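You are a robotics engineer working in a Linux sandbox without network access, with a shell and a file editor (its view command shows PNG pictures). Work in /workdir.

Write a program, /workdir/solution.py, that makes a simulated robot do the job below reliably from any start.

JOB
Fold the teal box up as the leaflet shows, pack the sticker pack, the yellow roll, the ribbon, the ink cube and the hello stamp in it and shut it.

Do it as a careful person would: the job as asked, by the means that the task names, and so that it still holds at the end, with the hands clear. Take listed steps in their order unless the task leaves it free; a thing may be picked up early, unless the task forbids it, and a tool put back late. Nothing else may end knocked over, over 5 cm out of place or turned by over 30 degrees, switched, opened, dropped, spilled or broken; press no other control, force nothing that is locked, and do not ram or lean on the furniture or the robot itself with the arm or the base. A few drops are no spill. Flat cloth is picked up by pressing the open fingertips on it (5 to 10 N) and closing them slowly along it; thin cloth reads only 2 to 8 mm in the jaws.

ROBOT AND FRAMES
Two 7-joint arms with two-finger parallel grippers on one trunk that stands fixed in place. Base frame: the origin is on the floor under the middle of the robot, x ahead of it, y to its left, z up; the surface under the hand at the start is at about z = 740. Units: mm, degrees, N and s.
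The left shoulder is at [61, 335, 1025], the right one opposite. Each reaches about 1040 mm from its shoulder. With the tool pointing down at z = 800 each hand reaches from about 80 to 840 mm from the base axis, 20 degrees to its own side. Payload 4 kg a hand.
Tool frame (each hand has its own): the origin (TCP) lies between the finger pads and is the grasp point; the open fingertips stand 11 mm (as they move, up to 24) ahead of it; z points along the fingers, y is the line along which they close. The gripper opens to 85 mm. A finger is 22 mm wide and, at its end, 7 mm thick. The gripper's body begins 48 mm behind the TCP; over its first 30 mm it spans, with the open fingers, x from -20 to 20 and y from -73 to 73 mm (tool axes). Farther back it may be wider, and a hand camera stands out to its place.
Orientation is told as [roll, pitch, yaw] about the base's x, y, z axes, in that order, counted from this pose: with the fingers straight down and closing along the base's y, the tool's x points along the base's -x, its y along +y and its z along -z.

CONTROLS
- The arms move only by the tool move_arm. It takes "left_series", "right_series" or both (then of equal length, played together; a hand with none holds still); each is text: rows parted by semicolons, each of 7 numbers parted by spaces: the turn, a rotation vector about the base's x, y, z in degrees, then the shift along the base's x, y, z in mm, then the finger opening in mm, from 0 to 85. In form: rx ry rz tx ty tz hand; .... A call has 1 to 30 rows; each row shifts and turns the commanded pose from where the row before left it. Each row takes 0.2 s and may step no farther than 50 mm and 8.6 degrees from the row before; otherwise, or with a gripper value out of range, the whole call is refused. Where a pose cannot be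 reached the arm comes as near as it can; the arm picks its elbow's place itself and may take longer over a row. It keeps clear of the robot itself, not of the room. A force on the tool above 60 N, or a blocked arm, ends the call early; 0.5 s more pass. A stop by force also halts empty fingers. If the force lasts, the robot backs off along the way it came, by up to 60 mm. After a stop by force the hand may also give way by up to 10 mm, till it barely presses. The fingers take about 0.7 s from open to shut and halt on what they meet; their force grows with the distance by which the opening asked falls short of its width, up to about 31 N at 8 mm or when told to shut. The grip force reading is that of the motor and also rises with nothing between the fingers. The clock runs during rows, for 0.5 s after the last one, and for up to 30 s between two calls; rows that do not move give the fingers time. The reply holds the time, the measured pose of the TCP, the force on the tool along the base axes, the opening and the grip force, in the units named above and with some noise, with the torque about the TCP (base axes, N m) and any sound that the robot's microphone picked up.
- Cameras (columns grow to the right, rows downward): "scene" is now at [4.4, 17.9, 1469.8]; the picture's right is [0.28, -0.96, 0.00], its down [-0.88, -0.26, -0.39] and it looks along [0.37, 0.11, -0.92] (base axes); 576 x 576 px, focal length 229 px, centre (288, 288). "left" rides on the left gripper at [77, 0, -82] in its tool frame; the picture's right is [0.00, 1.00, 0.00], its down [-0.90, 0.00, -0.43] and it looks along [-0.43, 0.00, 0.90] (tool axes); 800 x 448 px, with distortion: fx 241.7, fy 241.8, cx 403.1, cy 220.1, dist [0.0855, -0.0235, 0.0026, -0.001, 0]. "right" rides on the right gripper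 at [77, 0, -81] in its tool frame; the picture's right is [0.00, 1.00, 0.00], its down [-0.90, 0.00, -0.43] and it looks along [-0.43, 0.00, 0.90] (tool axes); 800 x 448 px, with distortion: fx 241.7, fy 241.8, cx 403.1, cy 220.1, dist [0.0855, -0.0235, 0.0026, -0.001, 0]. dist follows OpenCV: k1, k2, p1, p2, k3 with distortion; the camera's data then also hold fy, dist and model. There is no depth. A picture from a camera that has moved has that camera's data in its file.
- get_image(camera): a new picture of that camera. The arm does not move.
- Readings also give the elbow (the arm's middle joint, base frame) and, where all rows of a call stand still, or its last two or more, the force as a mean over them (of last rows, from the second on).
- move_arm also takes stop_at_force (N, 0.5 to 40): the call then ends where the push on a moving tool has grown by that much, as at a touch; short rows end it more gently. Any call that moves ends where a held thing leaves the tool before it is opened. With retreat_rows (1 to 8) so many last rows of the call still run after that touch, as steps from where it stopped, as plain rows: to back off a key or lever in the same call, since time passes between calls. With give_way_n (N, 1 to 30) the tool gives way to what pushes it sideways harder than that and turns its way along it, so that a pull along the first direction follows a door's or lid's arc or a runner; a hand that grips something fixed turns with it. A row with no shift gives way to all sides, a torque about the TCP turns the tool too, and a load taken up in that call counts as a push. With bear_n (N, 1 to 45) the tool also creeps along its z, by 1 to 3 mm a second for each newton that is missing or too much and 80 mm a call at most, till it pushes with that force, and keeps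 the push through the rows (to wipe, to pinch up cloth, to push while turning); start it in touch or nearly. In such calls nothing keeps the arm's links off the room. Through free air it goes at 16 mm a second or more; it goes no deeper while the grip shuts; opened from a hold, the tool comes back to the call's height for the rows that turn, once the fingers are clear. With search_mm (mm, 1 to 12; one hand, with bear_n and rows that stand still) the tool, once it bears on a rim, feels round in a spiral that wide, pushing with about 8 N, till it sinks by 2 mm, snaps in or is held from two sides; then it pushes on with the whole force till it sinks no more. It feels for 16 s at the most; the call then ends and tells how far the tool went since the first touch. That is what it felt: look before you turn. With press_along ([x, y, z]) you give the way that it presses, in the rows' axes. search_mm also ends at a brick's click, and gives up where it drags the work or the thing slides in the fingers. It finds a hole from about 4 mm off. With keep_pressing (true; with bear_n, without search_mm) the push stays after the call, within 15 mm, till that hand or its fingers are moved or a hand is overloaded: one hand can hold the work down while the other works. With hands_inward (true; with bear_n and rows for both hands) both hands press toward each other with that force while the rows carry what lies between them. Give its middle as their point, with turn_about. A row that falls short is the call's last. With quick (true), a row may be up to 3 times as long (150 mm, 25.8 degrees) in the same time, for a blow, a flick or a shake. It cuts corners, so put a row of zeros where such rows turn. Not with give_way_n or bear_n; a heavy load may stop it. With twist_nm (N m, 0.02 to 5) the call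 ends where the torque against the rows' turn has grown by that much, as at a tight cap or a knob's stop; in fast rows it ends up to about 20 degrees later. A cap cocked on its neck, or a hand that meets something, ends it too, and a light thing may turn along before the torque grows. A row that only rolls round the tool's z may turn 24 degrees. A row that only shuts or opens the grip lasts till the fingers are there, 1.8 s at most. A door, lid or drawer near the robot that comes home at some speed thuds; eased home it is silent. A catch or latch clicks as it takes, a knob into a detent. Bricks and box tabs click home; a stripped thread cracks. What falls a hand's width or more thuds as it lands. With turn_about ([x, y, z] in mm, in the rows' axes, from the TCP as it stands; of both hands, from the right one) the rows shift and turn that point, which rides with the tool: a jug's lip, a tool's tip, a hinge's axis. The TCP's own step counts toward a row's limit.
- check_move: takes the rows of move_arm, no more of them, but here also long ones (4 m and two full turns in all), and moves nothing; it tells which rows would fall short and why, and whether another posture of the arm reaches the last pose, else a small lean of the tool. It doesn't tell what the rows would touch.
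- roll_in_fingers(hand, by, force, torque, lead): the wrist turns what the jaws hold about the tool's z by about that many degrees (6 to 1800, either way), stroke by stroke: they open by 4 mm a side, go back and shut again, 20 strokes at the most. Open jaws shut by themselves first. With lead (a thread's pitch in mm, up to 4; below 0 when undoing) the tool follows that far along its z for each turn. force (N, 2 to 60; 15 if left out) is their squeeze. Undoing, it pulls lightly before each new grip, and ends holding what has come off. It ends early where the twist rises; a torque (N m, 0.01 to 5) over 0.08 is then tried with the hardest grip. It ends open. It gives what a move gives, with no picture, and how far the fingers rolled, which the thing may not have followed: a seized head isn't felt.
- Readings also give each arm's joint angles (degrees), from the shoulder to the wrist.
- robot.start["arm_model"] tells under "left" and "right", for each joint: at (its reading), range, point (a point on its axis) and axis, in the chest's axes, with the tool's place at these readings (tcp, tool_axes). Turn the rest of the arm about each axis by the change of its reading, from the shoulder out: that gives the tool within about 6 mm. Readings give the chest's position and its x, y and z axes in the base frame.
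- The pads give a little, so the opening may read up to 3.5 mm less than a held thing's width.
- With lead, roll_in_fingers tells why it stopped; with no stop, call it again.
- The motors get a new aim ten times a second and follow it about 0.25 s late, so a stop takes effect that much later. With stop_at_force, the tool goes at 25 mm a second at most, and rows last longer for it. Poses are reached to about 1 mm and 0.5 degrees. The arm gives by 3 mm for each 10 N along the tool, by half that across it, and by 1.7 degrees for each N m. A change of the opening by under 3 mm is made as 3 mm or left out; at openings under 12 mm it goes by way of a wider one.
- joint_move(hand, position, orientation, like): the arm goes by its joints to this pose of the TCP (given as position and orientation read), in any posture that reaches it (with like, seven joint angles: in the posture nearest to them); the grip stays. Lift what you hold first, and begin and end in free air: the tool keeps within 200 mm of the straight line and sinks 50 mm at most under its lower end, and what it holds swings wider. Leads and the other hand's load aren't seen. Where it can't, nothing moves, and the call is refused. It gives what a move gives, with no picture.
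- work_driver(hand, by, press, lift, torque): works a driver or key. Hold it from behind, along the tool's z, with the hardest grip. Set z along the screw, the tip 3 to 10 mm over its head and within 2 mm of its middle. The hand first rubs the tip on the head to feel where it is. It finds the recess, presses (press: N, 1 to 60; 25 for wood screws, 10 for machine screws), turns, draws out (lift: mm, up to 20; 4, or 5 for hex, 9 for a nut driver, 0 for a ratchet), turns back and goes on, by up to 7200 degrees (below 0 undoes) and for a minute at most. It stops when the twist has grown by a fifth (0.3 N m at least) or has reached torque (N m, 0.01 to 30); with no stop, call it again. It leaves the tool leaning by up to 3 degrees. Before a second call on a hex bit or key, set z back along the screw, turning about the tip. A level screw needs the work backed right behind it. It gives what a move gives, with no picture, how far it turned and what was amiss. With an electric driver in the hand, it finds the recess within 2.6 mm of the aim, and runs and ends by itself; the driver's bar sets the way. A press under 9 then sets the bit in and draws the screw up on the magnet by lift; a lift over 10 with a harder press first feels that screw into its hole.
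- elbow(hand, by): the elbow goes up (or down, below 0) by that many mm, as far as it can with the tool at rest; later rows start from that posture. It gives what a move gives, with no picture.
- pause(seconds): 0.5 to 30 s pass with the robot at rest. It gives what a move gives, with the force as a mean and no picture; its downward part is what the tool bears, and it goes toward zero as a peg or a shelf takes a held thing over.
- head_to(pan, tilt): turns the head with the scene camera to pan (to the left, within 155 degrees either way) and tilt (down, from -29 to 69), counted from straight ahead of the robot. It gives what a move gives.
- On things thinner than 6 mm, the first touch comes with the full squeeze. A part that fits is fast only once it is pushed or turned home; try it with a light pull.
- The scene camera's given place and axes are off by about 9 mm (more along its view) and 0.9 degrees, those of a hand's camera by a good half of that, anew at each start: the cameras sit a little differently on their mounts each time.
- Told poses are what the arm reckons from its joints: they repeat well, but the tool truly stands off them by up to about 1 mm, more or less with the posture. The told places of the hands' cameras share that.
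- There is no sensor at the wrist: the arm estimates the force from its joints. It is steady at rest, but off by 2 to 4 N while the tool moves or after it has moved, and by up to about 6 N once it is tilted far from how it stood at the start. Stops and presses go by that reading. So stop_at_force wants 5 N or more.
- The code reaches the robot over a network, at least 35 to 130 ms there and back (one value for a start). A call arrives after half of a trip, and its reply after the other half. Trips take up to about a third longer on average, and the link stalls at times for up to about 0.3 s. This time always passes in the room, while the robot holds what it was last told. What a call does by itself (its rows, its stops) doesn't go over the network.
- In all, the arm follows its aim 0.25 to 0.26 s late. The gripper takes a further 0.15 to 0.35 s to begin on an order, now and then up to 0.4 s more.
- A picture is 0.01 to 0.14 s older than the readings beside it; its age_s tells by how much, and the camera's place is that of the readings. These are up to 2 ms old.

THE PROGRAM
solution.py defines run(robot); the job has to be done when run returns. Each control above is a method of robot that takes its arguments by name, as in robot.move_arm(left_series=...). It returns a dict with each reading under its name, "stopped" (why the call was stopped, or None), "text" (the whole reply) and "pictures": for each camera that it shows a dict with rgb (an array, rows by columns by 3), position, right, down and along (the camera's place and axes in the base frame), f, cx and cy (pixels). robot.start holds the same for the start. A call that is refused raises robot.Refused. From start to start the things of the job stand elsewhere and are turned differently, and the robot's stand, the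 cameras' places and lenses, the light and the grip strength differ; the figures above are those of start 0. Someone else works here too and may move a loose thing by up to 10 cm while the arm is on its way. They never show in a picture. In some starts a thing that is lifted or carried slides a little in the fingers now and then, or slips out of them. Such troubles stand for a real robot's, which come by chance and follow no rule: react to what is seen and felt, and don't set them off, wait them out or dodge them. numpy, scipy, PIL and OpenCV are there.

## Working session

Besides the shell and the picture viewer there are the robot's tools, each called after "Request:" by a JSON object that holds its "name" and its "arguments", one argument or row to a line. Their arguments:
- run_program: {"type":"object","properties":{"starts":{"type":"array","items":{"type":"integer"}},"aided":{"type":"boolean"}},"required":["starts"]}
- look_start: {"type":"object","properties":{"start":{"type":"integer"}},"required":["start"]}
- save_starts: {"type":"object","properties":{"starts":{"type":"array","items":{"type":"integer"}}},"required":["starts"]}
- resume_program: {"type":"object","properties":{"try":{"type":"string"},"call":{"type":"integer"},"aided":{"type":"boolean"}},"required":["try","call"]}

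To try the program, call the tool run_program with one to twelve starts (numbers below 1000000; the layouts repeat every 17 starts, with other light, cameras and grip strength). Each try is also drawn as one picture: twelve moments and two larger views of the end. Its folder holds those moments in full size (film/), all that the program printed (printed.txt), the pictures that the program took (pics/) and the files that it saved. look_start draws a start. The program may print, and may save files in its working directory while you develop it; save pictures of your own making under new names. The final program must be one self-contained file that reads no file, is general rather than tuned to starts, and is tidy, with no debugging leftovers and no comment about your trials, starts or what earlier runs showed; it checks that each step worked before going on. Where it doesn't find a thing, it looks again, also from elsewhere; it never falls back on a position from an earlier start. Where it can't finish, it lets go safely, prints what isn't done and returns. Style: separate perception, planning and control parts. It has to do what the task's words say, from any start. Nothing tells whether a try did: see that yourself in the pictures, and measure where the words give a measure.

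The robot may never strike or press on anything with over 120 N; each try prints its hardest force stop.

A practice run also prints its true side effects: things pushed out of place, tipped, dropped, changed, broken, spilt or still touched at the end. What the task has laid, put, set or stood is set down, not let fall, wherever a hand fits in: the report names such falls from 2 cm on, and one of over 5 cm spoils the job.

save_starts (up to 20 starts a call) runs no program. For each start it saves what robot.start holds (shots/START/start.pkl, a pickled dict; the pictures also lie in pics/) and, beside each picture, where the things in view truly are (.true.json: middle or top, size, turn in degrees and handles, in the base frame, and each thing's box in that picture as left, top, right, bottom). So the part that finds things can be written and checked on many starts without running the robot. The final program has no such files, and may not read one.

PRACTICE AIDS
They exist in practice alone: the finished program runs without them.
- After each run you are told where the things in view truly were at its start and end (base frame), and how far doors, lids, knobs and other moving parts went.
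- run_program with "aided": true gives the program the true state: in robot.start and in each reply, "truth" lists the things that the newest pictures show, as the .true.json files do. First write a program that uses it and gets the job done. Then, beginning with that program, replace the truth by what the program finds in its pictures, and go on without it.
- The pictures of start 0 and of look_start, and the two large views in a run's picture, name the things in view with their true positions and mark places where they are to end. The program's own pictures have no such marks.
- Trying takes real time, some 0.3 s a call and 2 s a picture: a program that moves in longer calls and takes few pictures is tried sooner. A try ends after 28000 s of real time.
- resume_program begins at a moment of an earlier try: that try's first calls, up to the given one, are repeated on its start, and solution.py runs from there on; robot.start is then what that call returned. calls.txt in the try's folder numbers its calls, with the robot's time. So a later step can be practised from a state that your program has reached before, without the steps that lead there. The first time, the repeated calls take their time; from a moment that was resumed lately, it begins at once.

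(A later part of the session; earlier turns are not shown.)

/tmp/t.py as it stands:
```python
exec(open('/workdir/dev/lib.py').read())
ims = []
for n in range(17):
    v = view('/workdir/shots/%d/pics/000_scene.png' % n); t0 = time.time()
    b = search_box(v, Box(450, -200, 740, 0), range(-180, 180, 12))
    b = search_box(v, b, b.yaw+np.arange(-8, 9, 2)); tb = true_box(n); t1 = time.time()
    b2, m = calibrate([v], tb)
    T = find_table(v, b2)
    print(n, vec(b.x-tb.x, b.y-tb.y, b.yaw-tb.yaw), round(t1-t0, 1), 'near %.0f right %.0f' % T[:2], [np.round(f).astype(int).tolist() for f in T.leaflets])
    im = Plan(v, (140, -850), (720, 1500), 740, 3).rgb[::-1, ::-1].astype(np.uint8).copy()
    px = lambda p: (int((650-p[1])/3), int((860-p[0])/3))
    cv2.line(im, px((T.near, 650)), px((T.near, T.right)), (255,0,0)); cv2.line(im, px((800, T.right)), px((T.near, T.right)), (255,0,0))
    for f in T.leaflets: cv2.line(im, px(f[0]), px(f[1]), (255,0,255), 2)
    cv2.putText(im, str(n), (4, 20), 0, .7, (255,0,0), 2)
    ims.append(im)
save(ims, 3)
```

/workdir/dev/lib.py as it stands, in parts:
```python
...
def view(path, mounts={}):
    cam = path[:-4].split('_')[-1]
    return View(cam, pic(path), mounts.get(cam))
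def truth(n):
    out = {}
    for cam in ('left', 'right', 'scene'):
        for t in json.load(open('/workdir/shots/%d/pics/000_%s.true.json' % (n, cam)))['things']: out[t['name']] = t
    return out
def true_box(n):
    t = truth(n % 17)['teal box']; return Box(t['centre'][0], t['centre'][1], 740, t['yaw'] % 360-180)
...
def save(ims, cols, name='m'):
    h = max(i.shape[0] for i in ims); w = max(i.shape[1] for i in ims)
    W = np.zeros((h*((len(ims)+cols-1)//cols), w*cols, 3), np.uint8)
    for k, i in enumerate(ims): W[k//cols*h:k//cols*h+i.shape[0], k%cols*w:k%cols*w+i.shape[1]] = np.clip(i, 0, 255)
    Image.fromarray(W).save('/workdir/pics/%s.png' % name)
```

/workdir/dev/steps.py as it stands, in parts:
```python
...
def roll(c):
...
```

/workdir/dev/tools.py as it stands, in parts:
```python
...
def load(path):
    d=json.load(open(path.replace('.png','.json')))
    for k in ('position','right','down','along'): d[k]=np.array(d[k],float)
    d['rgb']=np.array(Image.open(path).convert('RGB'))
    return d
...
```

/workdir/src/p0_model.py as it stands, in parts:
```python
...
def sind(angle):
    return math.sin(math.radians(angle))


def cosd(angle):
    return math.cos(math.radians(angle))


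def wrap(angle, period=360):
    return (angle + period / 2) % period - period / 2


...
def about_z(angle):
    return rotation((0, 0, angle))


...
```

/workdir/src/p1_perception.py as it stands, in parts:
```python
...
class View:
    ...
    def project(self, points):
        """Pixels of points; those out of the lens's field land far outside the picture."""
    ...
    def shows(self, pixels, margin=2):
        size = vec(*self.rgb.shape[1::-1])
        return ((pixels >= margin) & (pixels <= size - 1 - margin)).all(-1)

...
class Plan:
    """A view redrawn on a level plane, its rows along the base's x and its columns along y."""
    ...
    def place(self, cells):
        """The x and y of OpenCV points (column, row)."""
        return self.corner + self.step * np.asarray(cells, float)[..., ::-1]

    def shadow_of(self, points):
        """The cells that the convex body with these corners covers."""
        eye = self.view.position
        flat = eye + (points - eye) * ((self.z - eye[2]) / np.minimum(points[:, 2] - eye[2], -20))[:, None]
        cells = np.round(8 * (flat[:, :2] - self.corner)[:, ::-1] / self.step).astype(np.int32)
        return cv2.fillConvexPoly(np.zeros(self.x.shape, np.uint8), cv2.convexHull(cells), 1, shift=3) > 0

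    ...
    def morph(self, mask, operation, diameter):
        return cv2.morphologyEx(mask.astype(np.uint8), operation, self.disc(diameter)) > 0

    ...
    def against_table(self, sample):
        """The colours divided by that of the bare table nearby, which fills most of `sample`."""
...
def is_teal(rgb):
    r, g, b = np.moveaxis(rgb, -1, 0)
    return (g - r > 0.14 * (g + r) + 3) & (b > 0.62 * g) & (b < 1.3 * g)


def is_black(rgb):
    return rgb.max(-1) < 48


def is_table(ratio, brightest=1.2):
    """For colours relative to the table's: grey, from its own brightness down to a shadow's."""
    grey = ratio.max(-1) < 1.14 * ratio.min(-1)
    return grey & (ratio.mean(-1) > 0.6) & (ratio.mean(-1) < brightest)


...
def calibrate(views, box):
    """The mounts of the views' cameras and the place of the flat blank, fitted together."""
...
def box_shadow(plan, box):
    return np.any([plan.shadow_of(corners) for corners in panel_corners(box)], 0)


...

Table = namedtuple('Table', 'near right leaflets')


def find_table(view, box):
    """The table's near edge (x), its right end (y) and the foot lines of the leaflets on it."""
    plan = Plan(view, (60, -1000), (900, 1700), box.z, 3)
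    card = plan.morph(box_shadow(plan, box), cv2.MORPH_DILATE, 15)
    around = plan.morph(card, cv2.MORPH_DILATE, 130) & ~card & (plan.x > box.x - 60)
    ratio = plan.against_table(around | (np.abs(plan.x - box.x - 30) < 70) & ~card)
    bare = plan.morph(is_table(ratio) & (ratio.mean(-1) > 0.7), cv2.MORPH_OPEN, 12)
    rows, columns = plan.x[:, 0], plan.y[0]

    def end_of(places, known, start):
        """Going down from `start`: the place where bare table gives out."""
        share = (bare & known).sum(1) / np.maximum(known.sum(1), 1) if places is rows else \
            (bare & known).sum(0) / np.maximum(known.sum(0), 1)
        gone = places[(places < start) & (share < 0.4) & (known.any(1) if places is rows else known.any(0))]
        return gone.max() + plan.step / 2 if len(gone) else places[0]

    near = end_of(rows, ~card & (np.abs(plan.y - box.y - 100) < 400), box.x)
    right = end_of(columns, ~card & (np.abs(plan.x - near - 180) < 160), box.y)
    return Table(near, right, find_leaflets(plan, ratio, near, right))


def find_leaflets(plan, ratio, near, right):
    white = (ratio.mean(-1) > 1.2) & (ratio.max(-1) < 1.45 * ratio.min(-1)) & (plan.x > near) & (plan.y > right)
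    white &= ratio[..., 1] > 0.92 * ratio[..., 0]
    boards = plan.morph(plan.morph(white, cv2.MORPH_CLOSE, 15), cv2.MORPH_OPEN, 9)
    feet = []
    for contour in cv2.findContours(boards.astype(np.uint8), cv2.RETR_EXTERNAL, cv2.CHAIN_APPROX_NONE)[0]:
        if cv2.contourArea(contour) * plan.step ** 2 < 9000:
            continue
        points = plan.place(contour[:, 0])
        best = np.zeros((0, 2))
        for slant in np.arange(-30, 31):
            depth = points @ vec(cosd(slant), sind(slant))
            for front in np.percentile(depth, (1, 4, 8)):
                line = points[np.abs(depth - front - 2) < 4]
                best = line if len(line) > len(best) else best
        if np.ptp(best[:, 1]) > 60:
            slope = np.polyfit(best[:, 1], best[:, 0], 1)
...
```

View /workdir/pics/m.png

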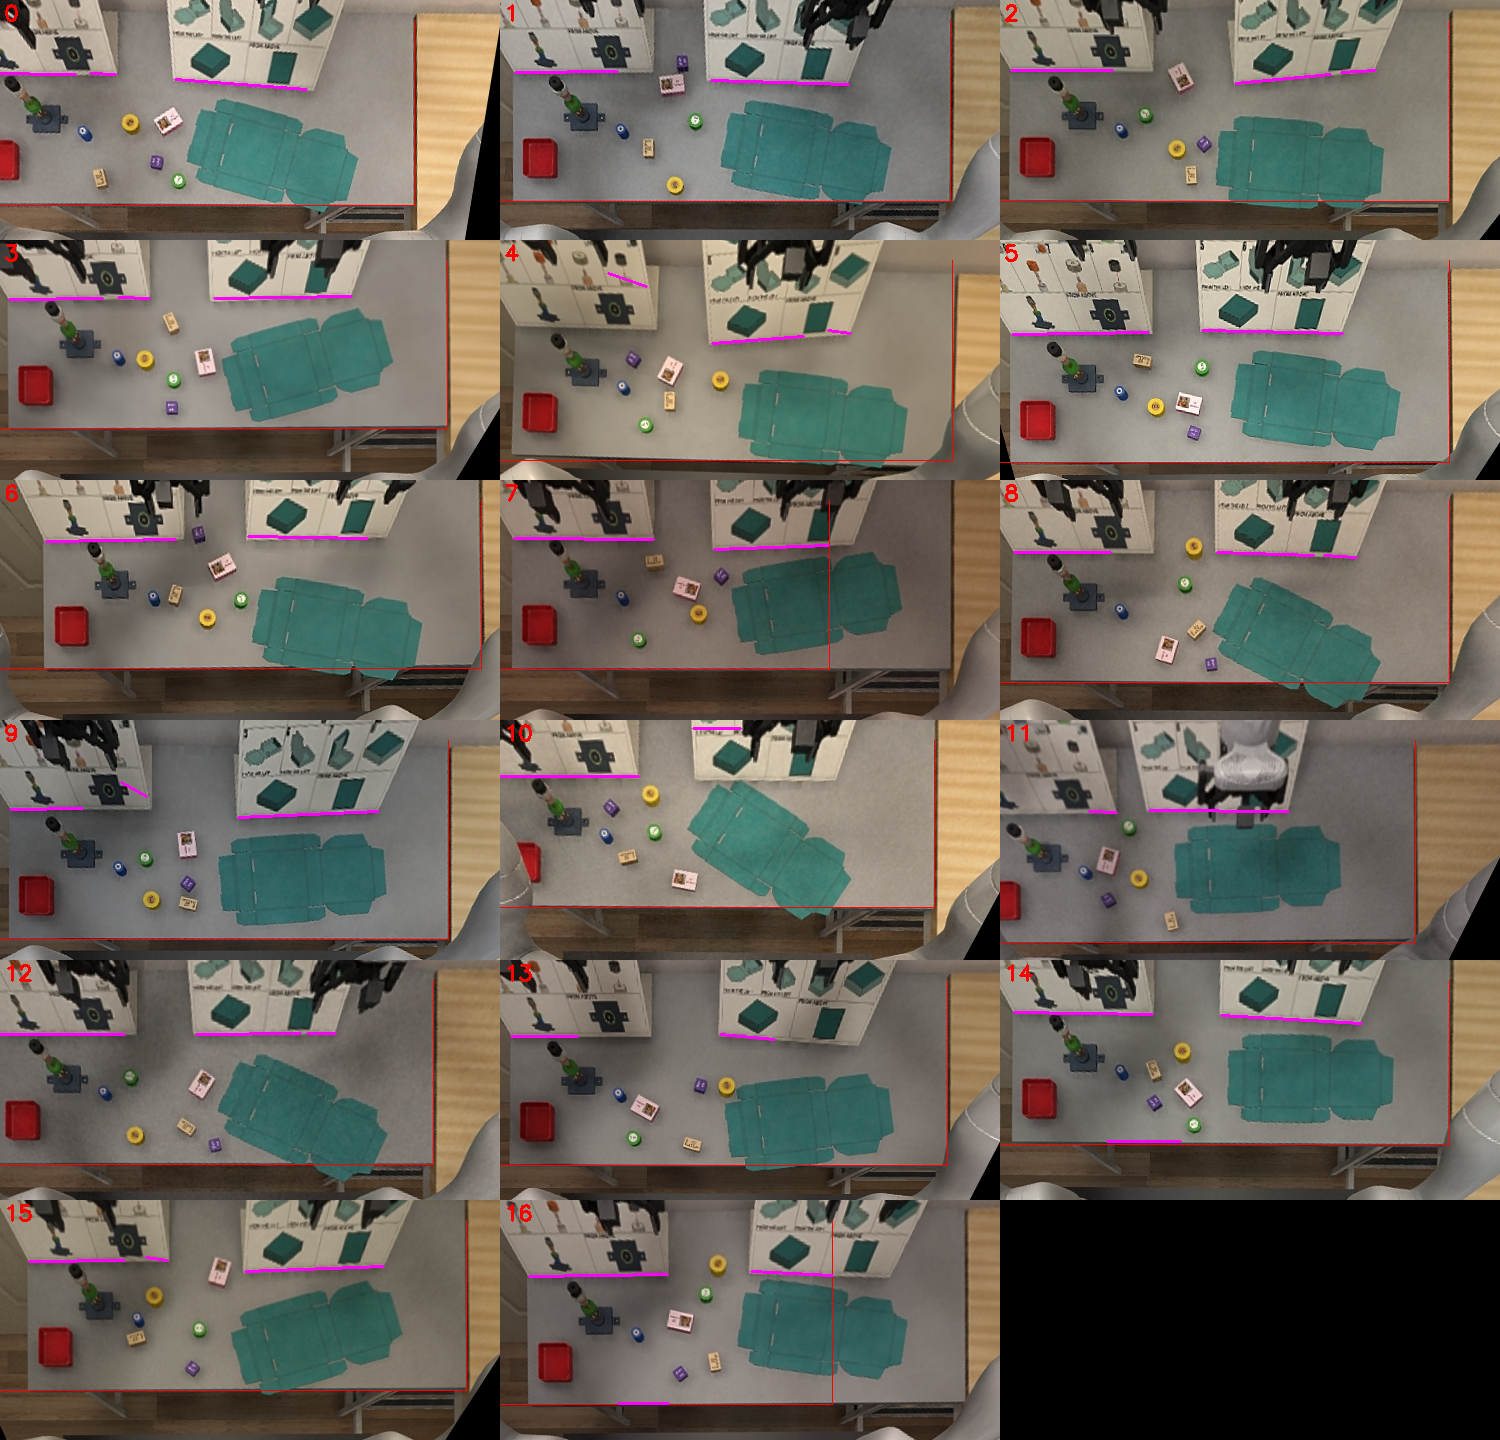

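```bash
cd /workdir; python3 - <<'EOF'
s = open('src/p1_perception.py').read()
a = s.index("Table = namedtuple(")
s = s[:a] + '''Table = namedtuple('Table', 'near right leaflets')


def table_plan(view, box, z):
    """The whole table from above: the plan, the cells of the box, the colours against the table's."""
    plan = Plan(view, (60, -1000), (900, 1700), z, 2.5)
    card = plan.morph(box_shadow(plan, box), cv2.MORPH_DILATE, 10)
    return plan, card, plan.against_table((np.abs(plan.x - box.x - 30) < 120) & ~card)


def find_table(view, box):
    """The table's near edge (x), its right end (y) and the foot lines of the leaflets on it."""
    plan, card, ratio = table_plan(view, box, box.z)
    bare = plan.morph(is_table(ratio, 1.3) & (ratio.mean(-1) > 0.7), cv2.MORPH_OPEN, 10)

    def end_of(places, start, known, axis):
        share = (bare & known).sum(axis) / np.maximum(known.sum(axis), 1)
        gone = places[(places < start) & (share < 0.4)]
        return gone.max() + plan.step / 2 if len(gone) else places[0]

    near = end_of(plan.x[:, 0], box.x, ~card & (np.abs(plan.y - box.y - 100) < 400), 1)
    right = end_of(plan.y[0], box.y - 290, ~card & (np.abs(plan.x - near - 180) < 160), 0)
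    return Table(near, right, find_leaflets(plan, (plan.x > near + 150) & (plan.y > right + 20), ratio))


def find_leaflets(plan, region, ratio):
    """Long straight lines behind which the grey table turns to pale card."""
    def behind(values, by):
        return np.roll(values, -round(by / plan.step), 0)

    light = cv2.GaussianBlur(np.log(plan.rgb.mean(-1) + 1), (0, 0), 1.0)
    rise = behind(light, 2.5) - behind(light, -2.5)
    step = region & (rise >= behind(rise, 2.5)) & (rise > behind(rise, -2.5)) & (rise > 0.04)
    step &= np.maximum(behind(light, 5), behind(light, 15)) > np.maximum(behind(light, -12), behind(light, -22)) + 0.07
    step &= behind(ratio.max(-1) < 1.2 * ratio.min(-1), -15) & behind(ratio.max(-1) < 1.5 * ratio.min(-1), 5)
    points = np.c_[plan.x[step], plan.y[step]]
    feet = []
    while len(points):
        best = points[:0]
        for slant in np.arange(-25, 25.1, 0.5):
            depth = points @ vec(cosd(slant), sind(slant))
            counts, ends = np.histogram(depth, np.arange(0, 1300, 2.0))
            counts = np.convolve(counts, np.ones(3), 'same')
            line = points[np.abs(depth - ends[counts.argmax()] - 1) < 4]
            line = line[line[:, 1].argsort()]
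            run = max(np.split(line, np.flatnonzero(np.diff(line[:, 1]) > 110) + 1), key=len)
            best = run if len(run) > len(best) else best
        if len(best) * plan.step < 110:
            break
        slope = np.polyfit(best[:, 1], best[:, 0], 1)
        feet.append([vec(np.polyval(slope, y), y) for y in best[[0, -1], 1]])
        hidden = (points[:, 0] > np.polyval(slope, points[:, 1]) - 10) \\
            & (np.abs(points[:, 1] - best[[0, -1], 1].mean()) < np.ptp(best[:, 1]) / 2 + 30)
        points = points[~hidden]
    return feet


Kind = namedtuple('Kind', 'length width height round')
KINDS = {
    'yellow roll': Kind(47, 47, 22, True),
    'ribbon': Kind(42, 42, 18, True),
    'ink cube': Kind(33, 33, 19, False),
    'sticker pack': Kind(70, 50, 16, False),
    'hello stamp': Kind(50, 30, 20, False),
}


class Thing(namedtuple('Thing', 'name x y z yaw')):
    """One of the things to pack; z is the height of its underside, yaw that of its length."""

    @property
    def kind(self):
        return KINDS[self.name]

    def outline(self):
        if self.kind.round:
            turns = np.linspace(0, 2 * np.pi, 32, endpoint=False)
            unit = np.c_[np.cos(turns), np.sin(turns)]
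        else:
            unit = np.array([(1, 1), (-1, 1), (-1, -1), (1, -1)])
        return unit * vec(*self.kind[:2]) / 2 @ about_z(self.yaw)[:2, :2].T + vec(self.x, self.y)

    def corners(self):
        return np.array([(*p, self.z + h) for p in self.outline() for h in (0, self.kind.height)])


def colour_masks(ratio):
    """For each thing, the cells that have its colour."""
    r, g, b = np.moveaxis(ratio, -1, 0)
    lit = ratio.max(-1) > 0.3
    return {
        'yellow roll': lit & (b < 0.42 * g) & (g > 0.68 * r) & (g < 1.2 * r),
        'ribbon': lit & (g > 1.35 * r) & (b < 0.7 * g),
        'ink cube': lit & (b > 1.22 * g) & (r > 0.98 * g) & (b > 1.08 * r),
        'sticker pack': lit & (b > 0.92 * g) & (b < 1.05 * r) & ((r > 1.3 * g) | (r > 1.25) & (r > 0.97 * g)),
        'hello stamp': lit & (b > 0.42 * g) & (b < 0.88 * g) & (r > 0.98 * g) & (r < 1.45 * g),
    }


def fit_thing(view, thing, table_ratio_plan, shut_out):
    pass
'''
open('src/p1_perception.py', 'w').write(s)
EOF
python3 /tmp/t.py
cat > /tmp/t3.py <<'EOF'
exec(open('/workdir/dev/lib.py').read())
cols = {'yellow roll': (255,255,0), 'ribbon': (0,255,0), 'ink cube': (160,0,255), 'sticker pack': (255,120,160), 'hello stamp': (180,110,30)}
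ims = []
for n in range(17):
    v = view('/workdir/shots/%d/pics/000_scene.png' % n); tb = true_box(n)
    b2, m = calibrate([v], tb)
    plan, card, ratio = table_plan(v, b2, 758)
    im = np.where(is_table(ratio)[..., None], 128, 0)*np.ones(3)
    for k, M in colour_masks(ratio).items(): im[M] = cols[k]
    ims.append(im[50:290, 330:650][::-1, ::-1])
save(ims, 5, 'm2')
EOF
python3 /tmp/t3.py
```

```text
0 [ 6. -1. -1.] 0.7 near 246 right -591 [[[585, -295], [617, 130]], [[633, 298], [635, 698]]]
1 [18. -6.  0.] 0.7 near 256 right -701 [[[603, -398], [620, 172]], [[640, 202], [640, 608]], [[920, -588], [925, -428]], [[902, -560], [885, -440]]]
2 [15.  5.  0.] 0.6 near 256 right -699 [[[642, 105], [646, 618]], [[645, -475], [605, -52]]]
3 [-6.  9.  1.] 0.4 near 296 right -694 [[[689, -405], [674, 18]], [[681, 198], [678, 622]]]
4 [-9. -9. -2.] 0.4 near 199 right -711 [[[589, 178], [600, 602]], [[575, -402], [544, 20]]]
5 [-3.  3.  0.] 0.5 near 194 right -699 [[[577, -378], [583, 48]], [[577, 192], [575, 618]], [[798, -678], [795, -432]]]
6 [-15.  13.   1.] 0.5 near 296 right -794 [[[680, 28], [674, 518]], [[687, -515], [678, -92]]]
7 [  3. -12.   0.] 0.5 near 291 right -704 [[[664, -415], [649, 10]], [[680, 185], [680, 610]], [[959, -682], [954, -452]], [[875, -682], [880, -490]]]
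8 [-6. -4.  0.] 0.4 near 251 right -699 [[[624, -420], [640, 2]], [[638, 188], [641, 605]]]
9 [19. -3.  0.] 0.4 near 204 right -696 [[[590, 192], [590, 620]], [[583, -485], [564, -62]]]
10 [-14.  -5.  -1.] 0.3 near 296 right -654 [[[685, 232], [687, 652]], [[676, -358], [678, 62]]]
11 [-4.  5.  1.] 0.4 near 194 right -596 [[[586, -218], [575, 698]], [[806, -575], [800, -280]]]
12 [ 3. -4.  0.] 0.4 near 249 right -651 [[[636, -358], [635, 68]], [[634, 240], [633, 660]], [[868, -628], [886, -388]], [[854, -585], [849, -430]]]
13 [-19.  16.   1.] 0.4 near 244 right -691 [[[600, -428], [631, -8]], [[627, 195], [628, 615]], [[958, -668], [955, -492]]]
14 [ 2.  8. -1.] 0.4 near 309 right -699 [[[668, -435], [690, -10]], [[696, 188], [698, 605]]]
15 [-22.  -5.   0.] 0.5 near 291 right -749 [[[659, -505], [638, -35]], [[675, 140], [672, 562]]]
16 [0. 2. 1.] 0.4 near 246 right -746 [[[631, 142], [627, 565]], [[625, -522], [638, -100]]]
```

View /workdir/pics/m2.png

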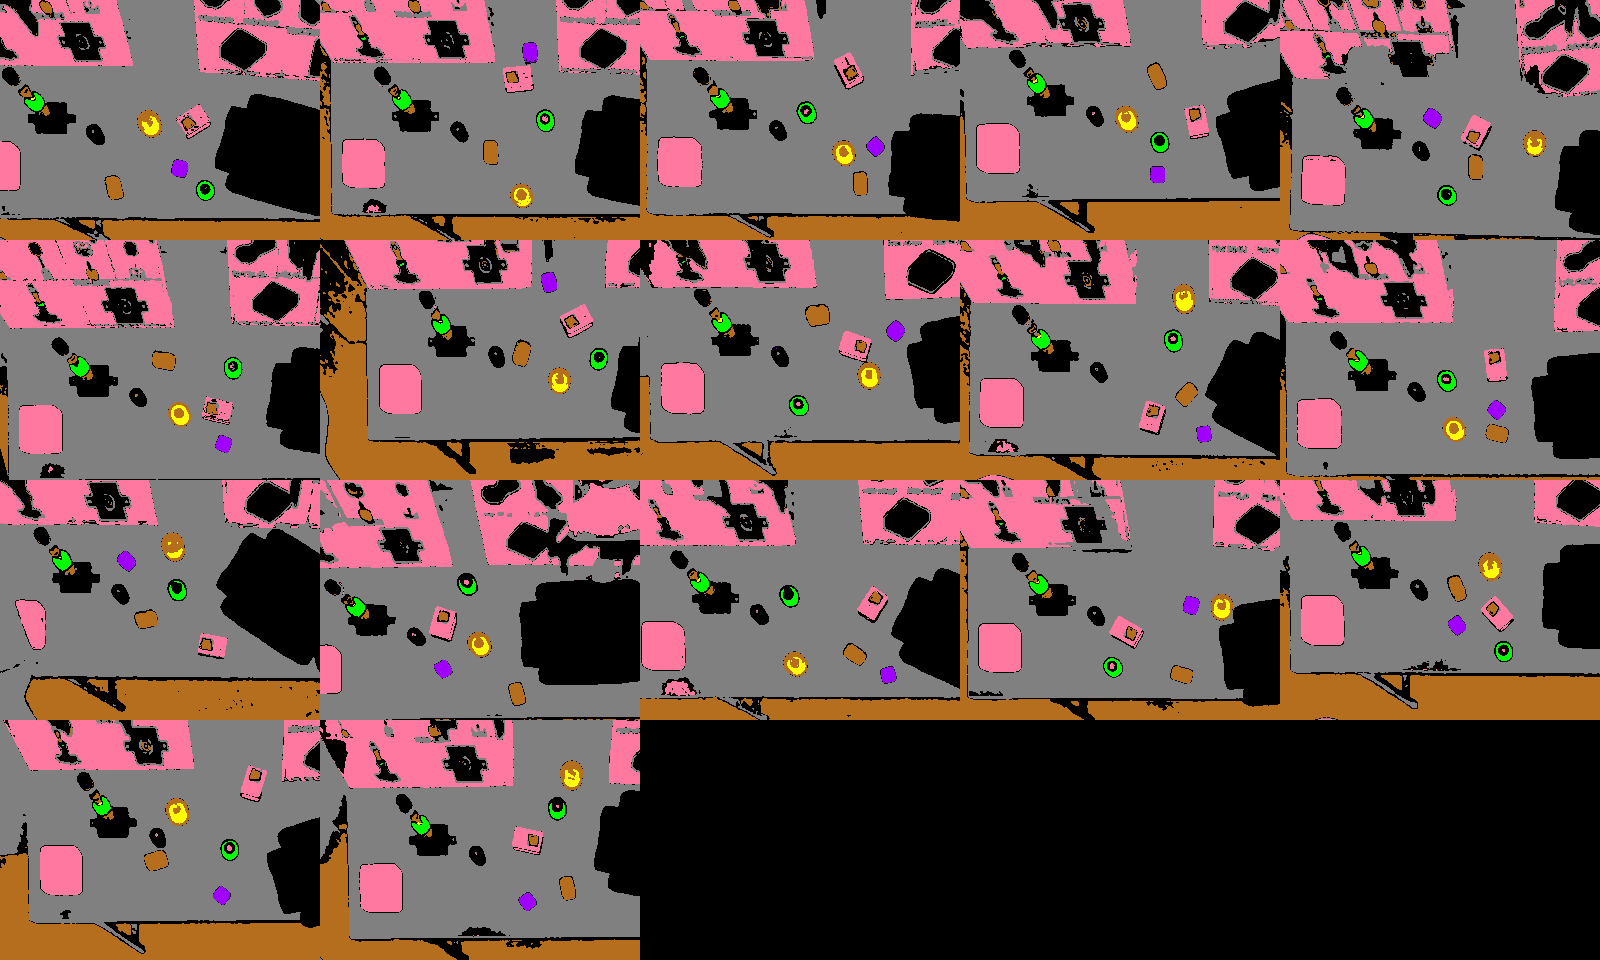

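```bash
cd /workdir; python3 - <<'EOF'
s = open('src/p1_perception.py').read()
s = s.replace('''            line = line[line[:, 1].argsort()]
            run = max(np.split(line, np.flatnonzero(np.diff(line[:, 1]) > 110) + 1), key=len)
            best = run if len(run) > len(best) else best
''', '''            line = line[line[:, 1].argsort()]
            ends = np.searchsorted(line[:, 1], line[:, 1] + LEAFLET_WIDTH + 10)
            first = (ends - np.arange(len(line))).argmax()
            best = max(best, line[first:ends[first]], key=len)
''').replace("counts, ends = np.histogram(", "counts, bins = np.histogram(").replace("depth - ends[counts.argmax()]", "depth - bins[counts.argmax()]")
s = s.replace("Table = namedtuple('Table', 'near right leaflets')", "Table = namedtuple('Table', 'near right leaflets')\nLEAFLET_WIDTH, LEAFLET_HEIGHT, LEAFLET_SLOPE = 420, 265, 0.36")
s = s.replace('''def table_plan(view, box, z):
    """The whole table from above: the plan, the cells of the box, the colours against the table's."""
    plan = Plan(view, (60, -1000), (900, 1700), z, 2.5)
    card = plan.morph(box_shadow(plan, box), cv2.MORPH_DILATE, 10)
    return plan, card, plan.against_table((np.abs(plan.x - box.x - 30) < 120) & ~card)


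''', '').replace('''    plan, card, ratio = table_plan(view, box, box.z)
''', '''    plan = Plan(view, (60, -1000), (900, 1700), box.z, 2.5)
    card = plan.morph(box_shadow(plan, box), cv2.MORPH_DILATE, 10)
    ratio = plan.against_table((np.abs(plan.x - box.x - 30) < 120) & ~card)
''')
a = s.index("def fit_thing(")
s = s[:a] + '''def leaflet_corners(foot, z):
    back = vec(LEAFLET_SLOPE * LEAFLET_HEIGHT, 0, LEAFLET_HEIGHT)
    return np.array([vec(*end, z) + offset for end in foot for offset in (0, back, vec(200, 0, 0))])


def find_things(view, box, table, names, around=None):
    """The named things that the view shows, on the whole table or within 150 mm of `around`."""
    if around is None:
        plan = Plan(view, (table.near, table.right), (650, 1400), box.z + 18, 2.5)
    else:
        plan = Plan(view, vec(*around) - 190, (380, 380), box.z + 18, 2.5 if view.camera == 'scene' else 1.25)
    top = (plan.x > table.near + 6) & (plan.y > table.right + 6) & (plan.rgb.max(-1) > 0)
    for foot in table.leaflets:
        top &= ~plan.morph(plan.shadow_of(leaflet_corners(foot, box.z)), cv2.MORPH_DILATE, 16)
    teal = is_teal(plan.rgb)
    sample = top & ~teal & ~is_black(plan.rgb) & (plan.x < table.near + 420)
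    if sample.mean() < 0.02:
        return {}
    ratio = plan.against_table(sample)
    masks = colour_masks(ratio)
    glare = ratio.mean(-1) > 1.25
    clutter = top & ~(is_table(ratio, 9) | teal | glare | np.any(list(masks.values()), 0))
    clutter = plan.morph(clutter, cv2.MORPH_OPEN, 7) & (view.camera == 'scene')
    things = {}
    for name, kind in KINDS.items():
        own = masks[name] & top
        body = plan.morph(own | top & glare & plan.morph(own, cv2.MORPH_DILATE, 30), cv2.MORPH_CLOSE, 24)
        span = kind.length if kind.round else math.hypot(kind.length, kind.width)
        spill = plan.share(body, span + 50) * ((span + 50) / span) ** 2 - plan.share(body, span)
        score = plan.share(body, kind.width) - 0.8 * spill - 3 * plan.share(clutter, span + 40)
        if name == 'ribbon':
            score += 0.3 * plan.share(~own, 12) * plan.share(body, kind.width) - 0.2
        cell = np.unravel_index(score.argmax(), score.shape)
        if score[cell] < 0.4:
            continue
        guess = Thing(name, plan.x[cell], plan.y[cell], box.z, 0)
        near = np.hypot(plan.x - guess.x, plan.y - guess.y) < span / 2 + 20
        thing = fit_silhouette(plan, guess, near & body)
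        if thing:
            things[name] = thing
            top &= ~plan.morph(plan.shadow_of(thing.corners()), cv2.MORPH_DILATE, 4 * plan.step)
    return {name: thing for name, thing in things.items() if name in names}


def fit_silhouette(plan, guess, mask):
    """The thing placed so that its outline in the plan matches the mask's, or None if it can't."""
    mask = plan.morph(mask, cv2.MORPH_OPEN, 8).astype(np.uint8)
    contours = cv2.findContours(mask, cv2.RETR_EXTERNAL, cv2.CHAIN_APPROX_NONE)[0]
    if not contours:
        return None
    ways = np.array([(cosd(a), sind(a)) for a in range(0, 360, 6)])
    seen = (plan.place(max(contours, key=cv2.contourArea)[:, 0]) @ ways.T).max(0) + plan.step / 2
    slopes = np.c_[ways, np.ones(len(ways))]
    best, found = np.inf, None
    for yaw in [0] if guess.kind.round else np.arange(-90, 90, 1.5):
        misses = seen - (plan.flatten(guess._replace(yaw=yaw).corners()) @ ways.T).max(0)
        weights = np.ones(len(ways))
        for _ in range(4):
            shift = np.linalg.lstsq(slopes * weights[:, None], misses * weights, rcond=None)[0]
            left = np.abs(misses - slopes @ shift)
            weights = 1 / np.sqrt(1 + (left / plan.step) ** 2)
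        cost = np.minimum(left, 4 * plan.step).mean() + 0.3 * max(0, abs(shift[2]) - plan.step)
        if cost < best:
            best, found = cost, guess._replace(x=guess.x + shift[0], y=guess.y + shift[1], yaw=yaw)
    return found if best < 1.2 + 0.6 * plan.step else None
'''
s = s.replace('''    def shadow_of(self, points):
        """The cells that the convex body with these corners covers."""
        eye = self.view.position
        flat = eye + (points - eye) * ((self.z - eye[2]) / np.minimum(points[:, 2] - eye[2], -20))[:, None]
        cells = np.round(8 * (flat[:, :2] - self.corner)[:, ::-1] / self.step).astype(np.int32)
''', '''    def flatten(self, points):
        """The x and y at which the plan shows these points."""
        eye = self.view.position
        return (eye + (points - eye) * ((self.z - eye[2]) / np.minimum(points[:, 2] - eye[2], -20))[:, None])[:, :2]

    def shadow_of(self, points):
        """The cells that the convex body with these corners covers."""
        cells = np.round(8 * (self.flatten(points) - self.corner)[:, ::-1] / self.step).astype(np.int32)
''')
open('src/p1_perception.py', 'w').write(s)
EOF
cat > /tmp/t3.py <<'EOF'
exec(open('/workdir/dev/lib.py').read())
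def err(t, T):
    k = t.kind; per = 360 if k.round else 90 if k.length == k.width else 180
    return '%s %.0f,%.0f,%.0f' % (t.name[:3], t.x-T['centre'][0], t.y-T['centre'][1], 0 if k.round else wrap(t.yaw-T['yaw']-YO.get(t.name, 0), per))
YO = {'sticker pack': 0, 'hello stamp': 0}
W = {}
for n in range(17):
    v = view('/workdir/shots/%d/pics/000_scene.png' % n); tb = true_box(n); T = truth(n)
    b2, m = calibrate([v], tb); b2 = b2
    tab = find_table(v, b2); t0 = time.time(); W[n] = (tuple(tab))
    th = find_things(v, b2, tab, KINDS); t1 = time.time()
    print(n, round(t1-t0, 1), ' | '.join(err(th[k], T[k]) if k in th else k+' MISSING' for k in KINDS), [np.round(f).astype(int).tolist() for f in tab.leaflets[:2]] if n in (1,2,6,11,15) else '')
    v = view('/workdir/shots/%d/pics/000_left.png' % n); out = []
    for k in KINDS:
        c = T[k]['centre']
        if not v.shows(v.project(vec(*c)), 35): continue
        th = find_things(v, b2, tab, [k], c[:2]); out.append(err(th[k], T[k]) if th else k+' MISSING')
    print('    left', ' | '.join(out))
pickle.dump(W, open('/workdir/dev/tables.pkl', 'wb'))
EOF
python3 /tmp/t3.py
```

```text
0 0.5 yel -5,5,0 | rib -4,6,0 | ink -2,6,-4 | sti -2,5,0 | hel -1,7,-5 
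    left yel 0,5,0 | ink 4,7,1 | sti -0,8,0
1 0.6 yel 4,-4,0 | rib 6,-3,0 | ink -1,-2,-10 | sti 5,-2,-4 | hel 5,-4,-4 [[[603, -398], [615, 28]], [[641, 188], [640, 608]]]
    left rib -0,-3,0 | ink -5,-2,-0 | sti -1,-3,0 | hello stamp MISSING
2 0.5 yel 6,-2,0 | rib 7,-2,0 | ink 7,-2,2 | sti 8,-2,0 | hel 6,-2,0 [[[643, 190], [646, 618]], [[645, -475], [605, -52]]]
    left yel -5,-1,0 | rib -6,-2,0 | ink -7,-1,-2 | sti -7,-2,0
3 0.7 yel -5,7,0 | rib -4,6,0 | ink -3,6,-0 | sti -2,7,-0 | hel -4,8,4 
    left yel -3,-5,0 | rib -2,-6,0 | ink -3,-7,2 | sti -2,-6,-0 | hel -0,-6,2
4 0.5 yel -6,-9,0 | rib 4,-5,0 | ink 7,-11,2 | sti 7,-8,-4 | hel 3,-7,-6 
    left yel 8,-0,0 | ink 8,-3,1 | sti 9,-4,0 | hel 9,-2,0
5 0.7 yel -9,-2,0 | rib -8,-1,0 | ink -8,-1,2 | sti -6,-1,0 | hel -8,-1,2 
    left rib 2,-4,0 | sti -2,-2,0 | hel 3,3,2
6 0.6 yel -6,4,0 | rib -3,4,0 | ink -7,6,4 | sti -3,4,0 | hel -5,4,-6 [[[679, 95], [674, 518]], [[687, -515], [678, -92]]]
    left yel -4,-2,0 | rib -3,-2,0 | ink -6,-1,4 | sti -4,-2,0 | hel -4,-2,0
7 0.6 yel -7,-6,0 | rib -6,-5,0 | ink -5,-5,0 | sti -4,-5,-0 | hel -4,-5,1 
    left yel 5,-18,0 | rib 1,-10,0 | ink 12,-22,2 | sti 9,-16,1 | hel 12,-11,-0
8 0.6 yel 1,-3,0 | rib 2,-3,0 | ink 3,0,0 | sti 7,1,-2 | hel 3,-1,-1 
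    left yellow roll MISSING | rib -7,-4,0 | hel -5,-6,0
9 0.6 yel 4,2,0 | rib 4,2,0 | ink 5,2,0 | sti 5,3,-2 | hel 4,2,4 
    left rib -5,-5,0 | ink -7,-8,-1 | sti -5,-7,0
10 0.7 yellow roll MISSING | rib -2,-6,0 | ink -0,-7,3 | sticker pack MISSING | hel -0,-6,-2 
    left yellow roll MISSING | rib 1,-12,0 | ink 1,-7,2 | sticker pack MISSING | hel -2,-10,2
11 0.6 yel -5,6,0 | rib -9,6,0 | ink -6,3,-8 | sti -139,298,14 | hel -4,3,1 [[[579, 298], [575, 698]], [[584, -218], [583, 210]]]
    left rib -1,-6,0 | sti -3,-3,-0
12 0.6 yel -3,-4,0 | rib -2,-3,0 | ink 0,-1,6 | sticker pack MISSING | hel -1,-2,2 
    left rib 5,-5,0 | sti 4,3,0
13 0.5 yel -8,5,0 | rib -5,4,0 | ink -6,5,-2 | sti -3,5,2 | hel -6,5,2 
    left yel -2,3,0 | rib -1,4,0 | ink -2,3,-2 | sti -1,3,-1
14 0.6 yel 10,-1,0 | rib 11,0,0 | ink 12,-2,0 | sti 14,-0,2 | hel 12,-1,2 
    left yel 5,1,0 | ink -0,3,2 | sti 1,-1,0 | hel 4,4,2
15 0.6 yel -11,-1,0 | rib -9,-0,0 | ink -8,-1,0 | sti -6,0,-3 | hel -9,-1,0 [[[659, -505], [640, -82]], [[675, 140], [672, 562]]]
    left yel -4,-2,0 | rib -3,2,0 | ink 0,3,-4 | sti -8,1,0 | hel -1,-2,-1
16 0.6 yel -2,4,0 | rib -6,2,0 | ink -3,1,4 | sti -1,2,-0 | hel -2,0,4 
    left yel -5,12,0 | rib -1,9,0 | sti 4,5,-0
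```

```bash
cd /workdir; cat > /tmp/t4.py <<'EOF'
exec(open('/workdir/dev/lib.py').read())
W = pickle.load(open('/workdir/dev/tables.pkl', 'rb'))
cols = {'hello stamp': (180,110,30), 'yellow roll': (255,255,0), 'ribbon': (0,255,0), 'ink cube': (160,0,255), 'sticker pack': (255,120,160)}
ims = []
for n, cam, k in ((10,'scene','yellow roll'),(10,'scene','sticker pack'),(11,'scene','sticker pack'),(12,'scene','sticker pack'),(4,'scene','yellow roll'),(1,'left','hello stamp'),(10,'left','yellow roll'),(10,'left','sticker pack'),(14,'left','ink cube'),(4,'left','hello stamp')):
    v = view('/workdir/shots/%d/pics/000_%s.png' % (n, cam)); c = truth(n)[k]['centre']
    plan = Plan(v, vec(*c[:2])-190, (380,380), 758, 2.5 if cam == 'scene' else 1.25)
    ratio = plan.against_table(~is_teal(plan.rgb) & ~is_black(plan.rgb) & (plan.x > W[n][0]))
    im = np.where(is_table(ratio)[..., None], 128, 0)*np.ones(3); im[ratio.mean(-1) > 1.25] = 255
    M = colour_masks(ratio)
    for kk in cols: im[M[kk]] = cols[kk]
    h = len(im); sl = slice(int(h*.3), int(h*.7))
    ims.append(np.vstack([cv2.resize(i[sl, sl][::-1, ::-1].astype(np.uint8), (300, 300), interpolation=cv2.INTER_NEAREST) for i in (plan.rgb, im)]))
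    m = h//2; d = int(17/plan.step); print(n, cam, k, plan.rgb[m, m+d], ratio[m, m+d], ratio[m, m-d], ratio[m+d, m], ratio[m-d, m])
save(ims, 5)
EOF
python3 /tmp/t4.py
```

```text
10 scene yellow roll [171.41 150.25 102.91] [1.15 1.09 0.83] [1.35 1.12 0.53] [1.21 1.16 0.83] [1.41 1.2  0.54]
10 scene sticker pack [116.38  81.77  54.29] [0.79 0.61 0.46] [1.55 1.48 1.54] [1.35 1.32 1.36] [0.83 0.65 0.5 ]
11 scene sticker pack [80.12 56.78 48.98] [0.87 0.68 0.61] [1.67 1.49 1.54] [0.93 0.69 0.5 ] [1.66 1.51 1.54]
12 scene sticker pack [215.66 185.26 182.2 ] [1.71 1.56 1.6 ] [0.94 0.82 0.79] [0.68 0.49 0.38] [1.36 1.13 1.2 ]
4 scene yellow roll [158.5  136.65  92.31] [1.05 0.98 0.76] [0.97 0.73 0.4 ] [1.51 1.32 0.62] [1.55 1.35 0.51]
1 left hello stamp [109.79 108.34 107.34] [0.84 0.84 0.83] [1.34 1.24 1.08] [1.42 1.31 1.16] [1.83 1.85 1.82]
10 left yellow roll [133.93 102.19  24.25] [0.69 0.56 0.14] [0.98 0.76 0.48] [1.29 1.36 0.54] [0.97 0.87 0.24]
10 left sticker pack [189.25 106.29 108.55] [1.04 0.7  0.73] [1.15 1.13 1.16] [1.14 1.13 1.16] [1.24 1.27 1.27]
14 left ink cube [204.91 185.41 195.72] [1.6  1.5  1.68] [1.11 1.01 1.25] [1.64 1.55 1.73] [1.03 0.93 1.23]
4 left hello stamp [78.44 66.   49.97] [0.59 0.53 0.45] [1.31 1.23 1.08] [1.69 1.78 1.91] [1.06 0.99 0.88]
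```

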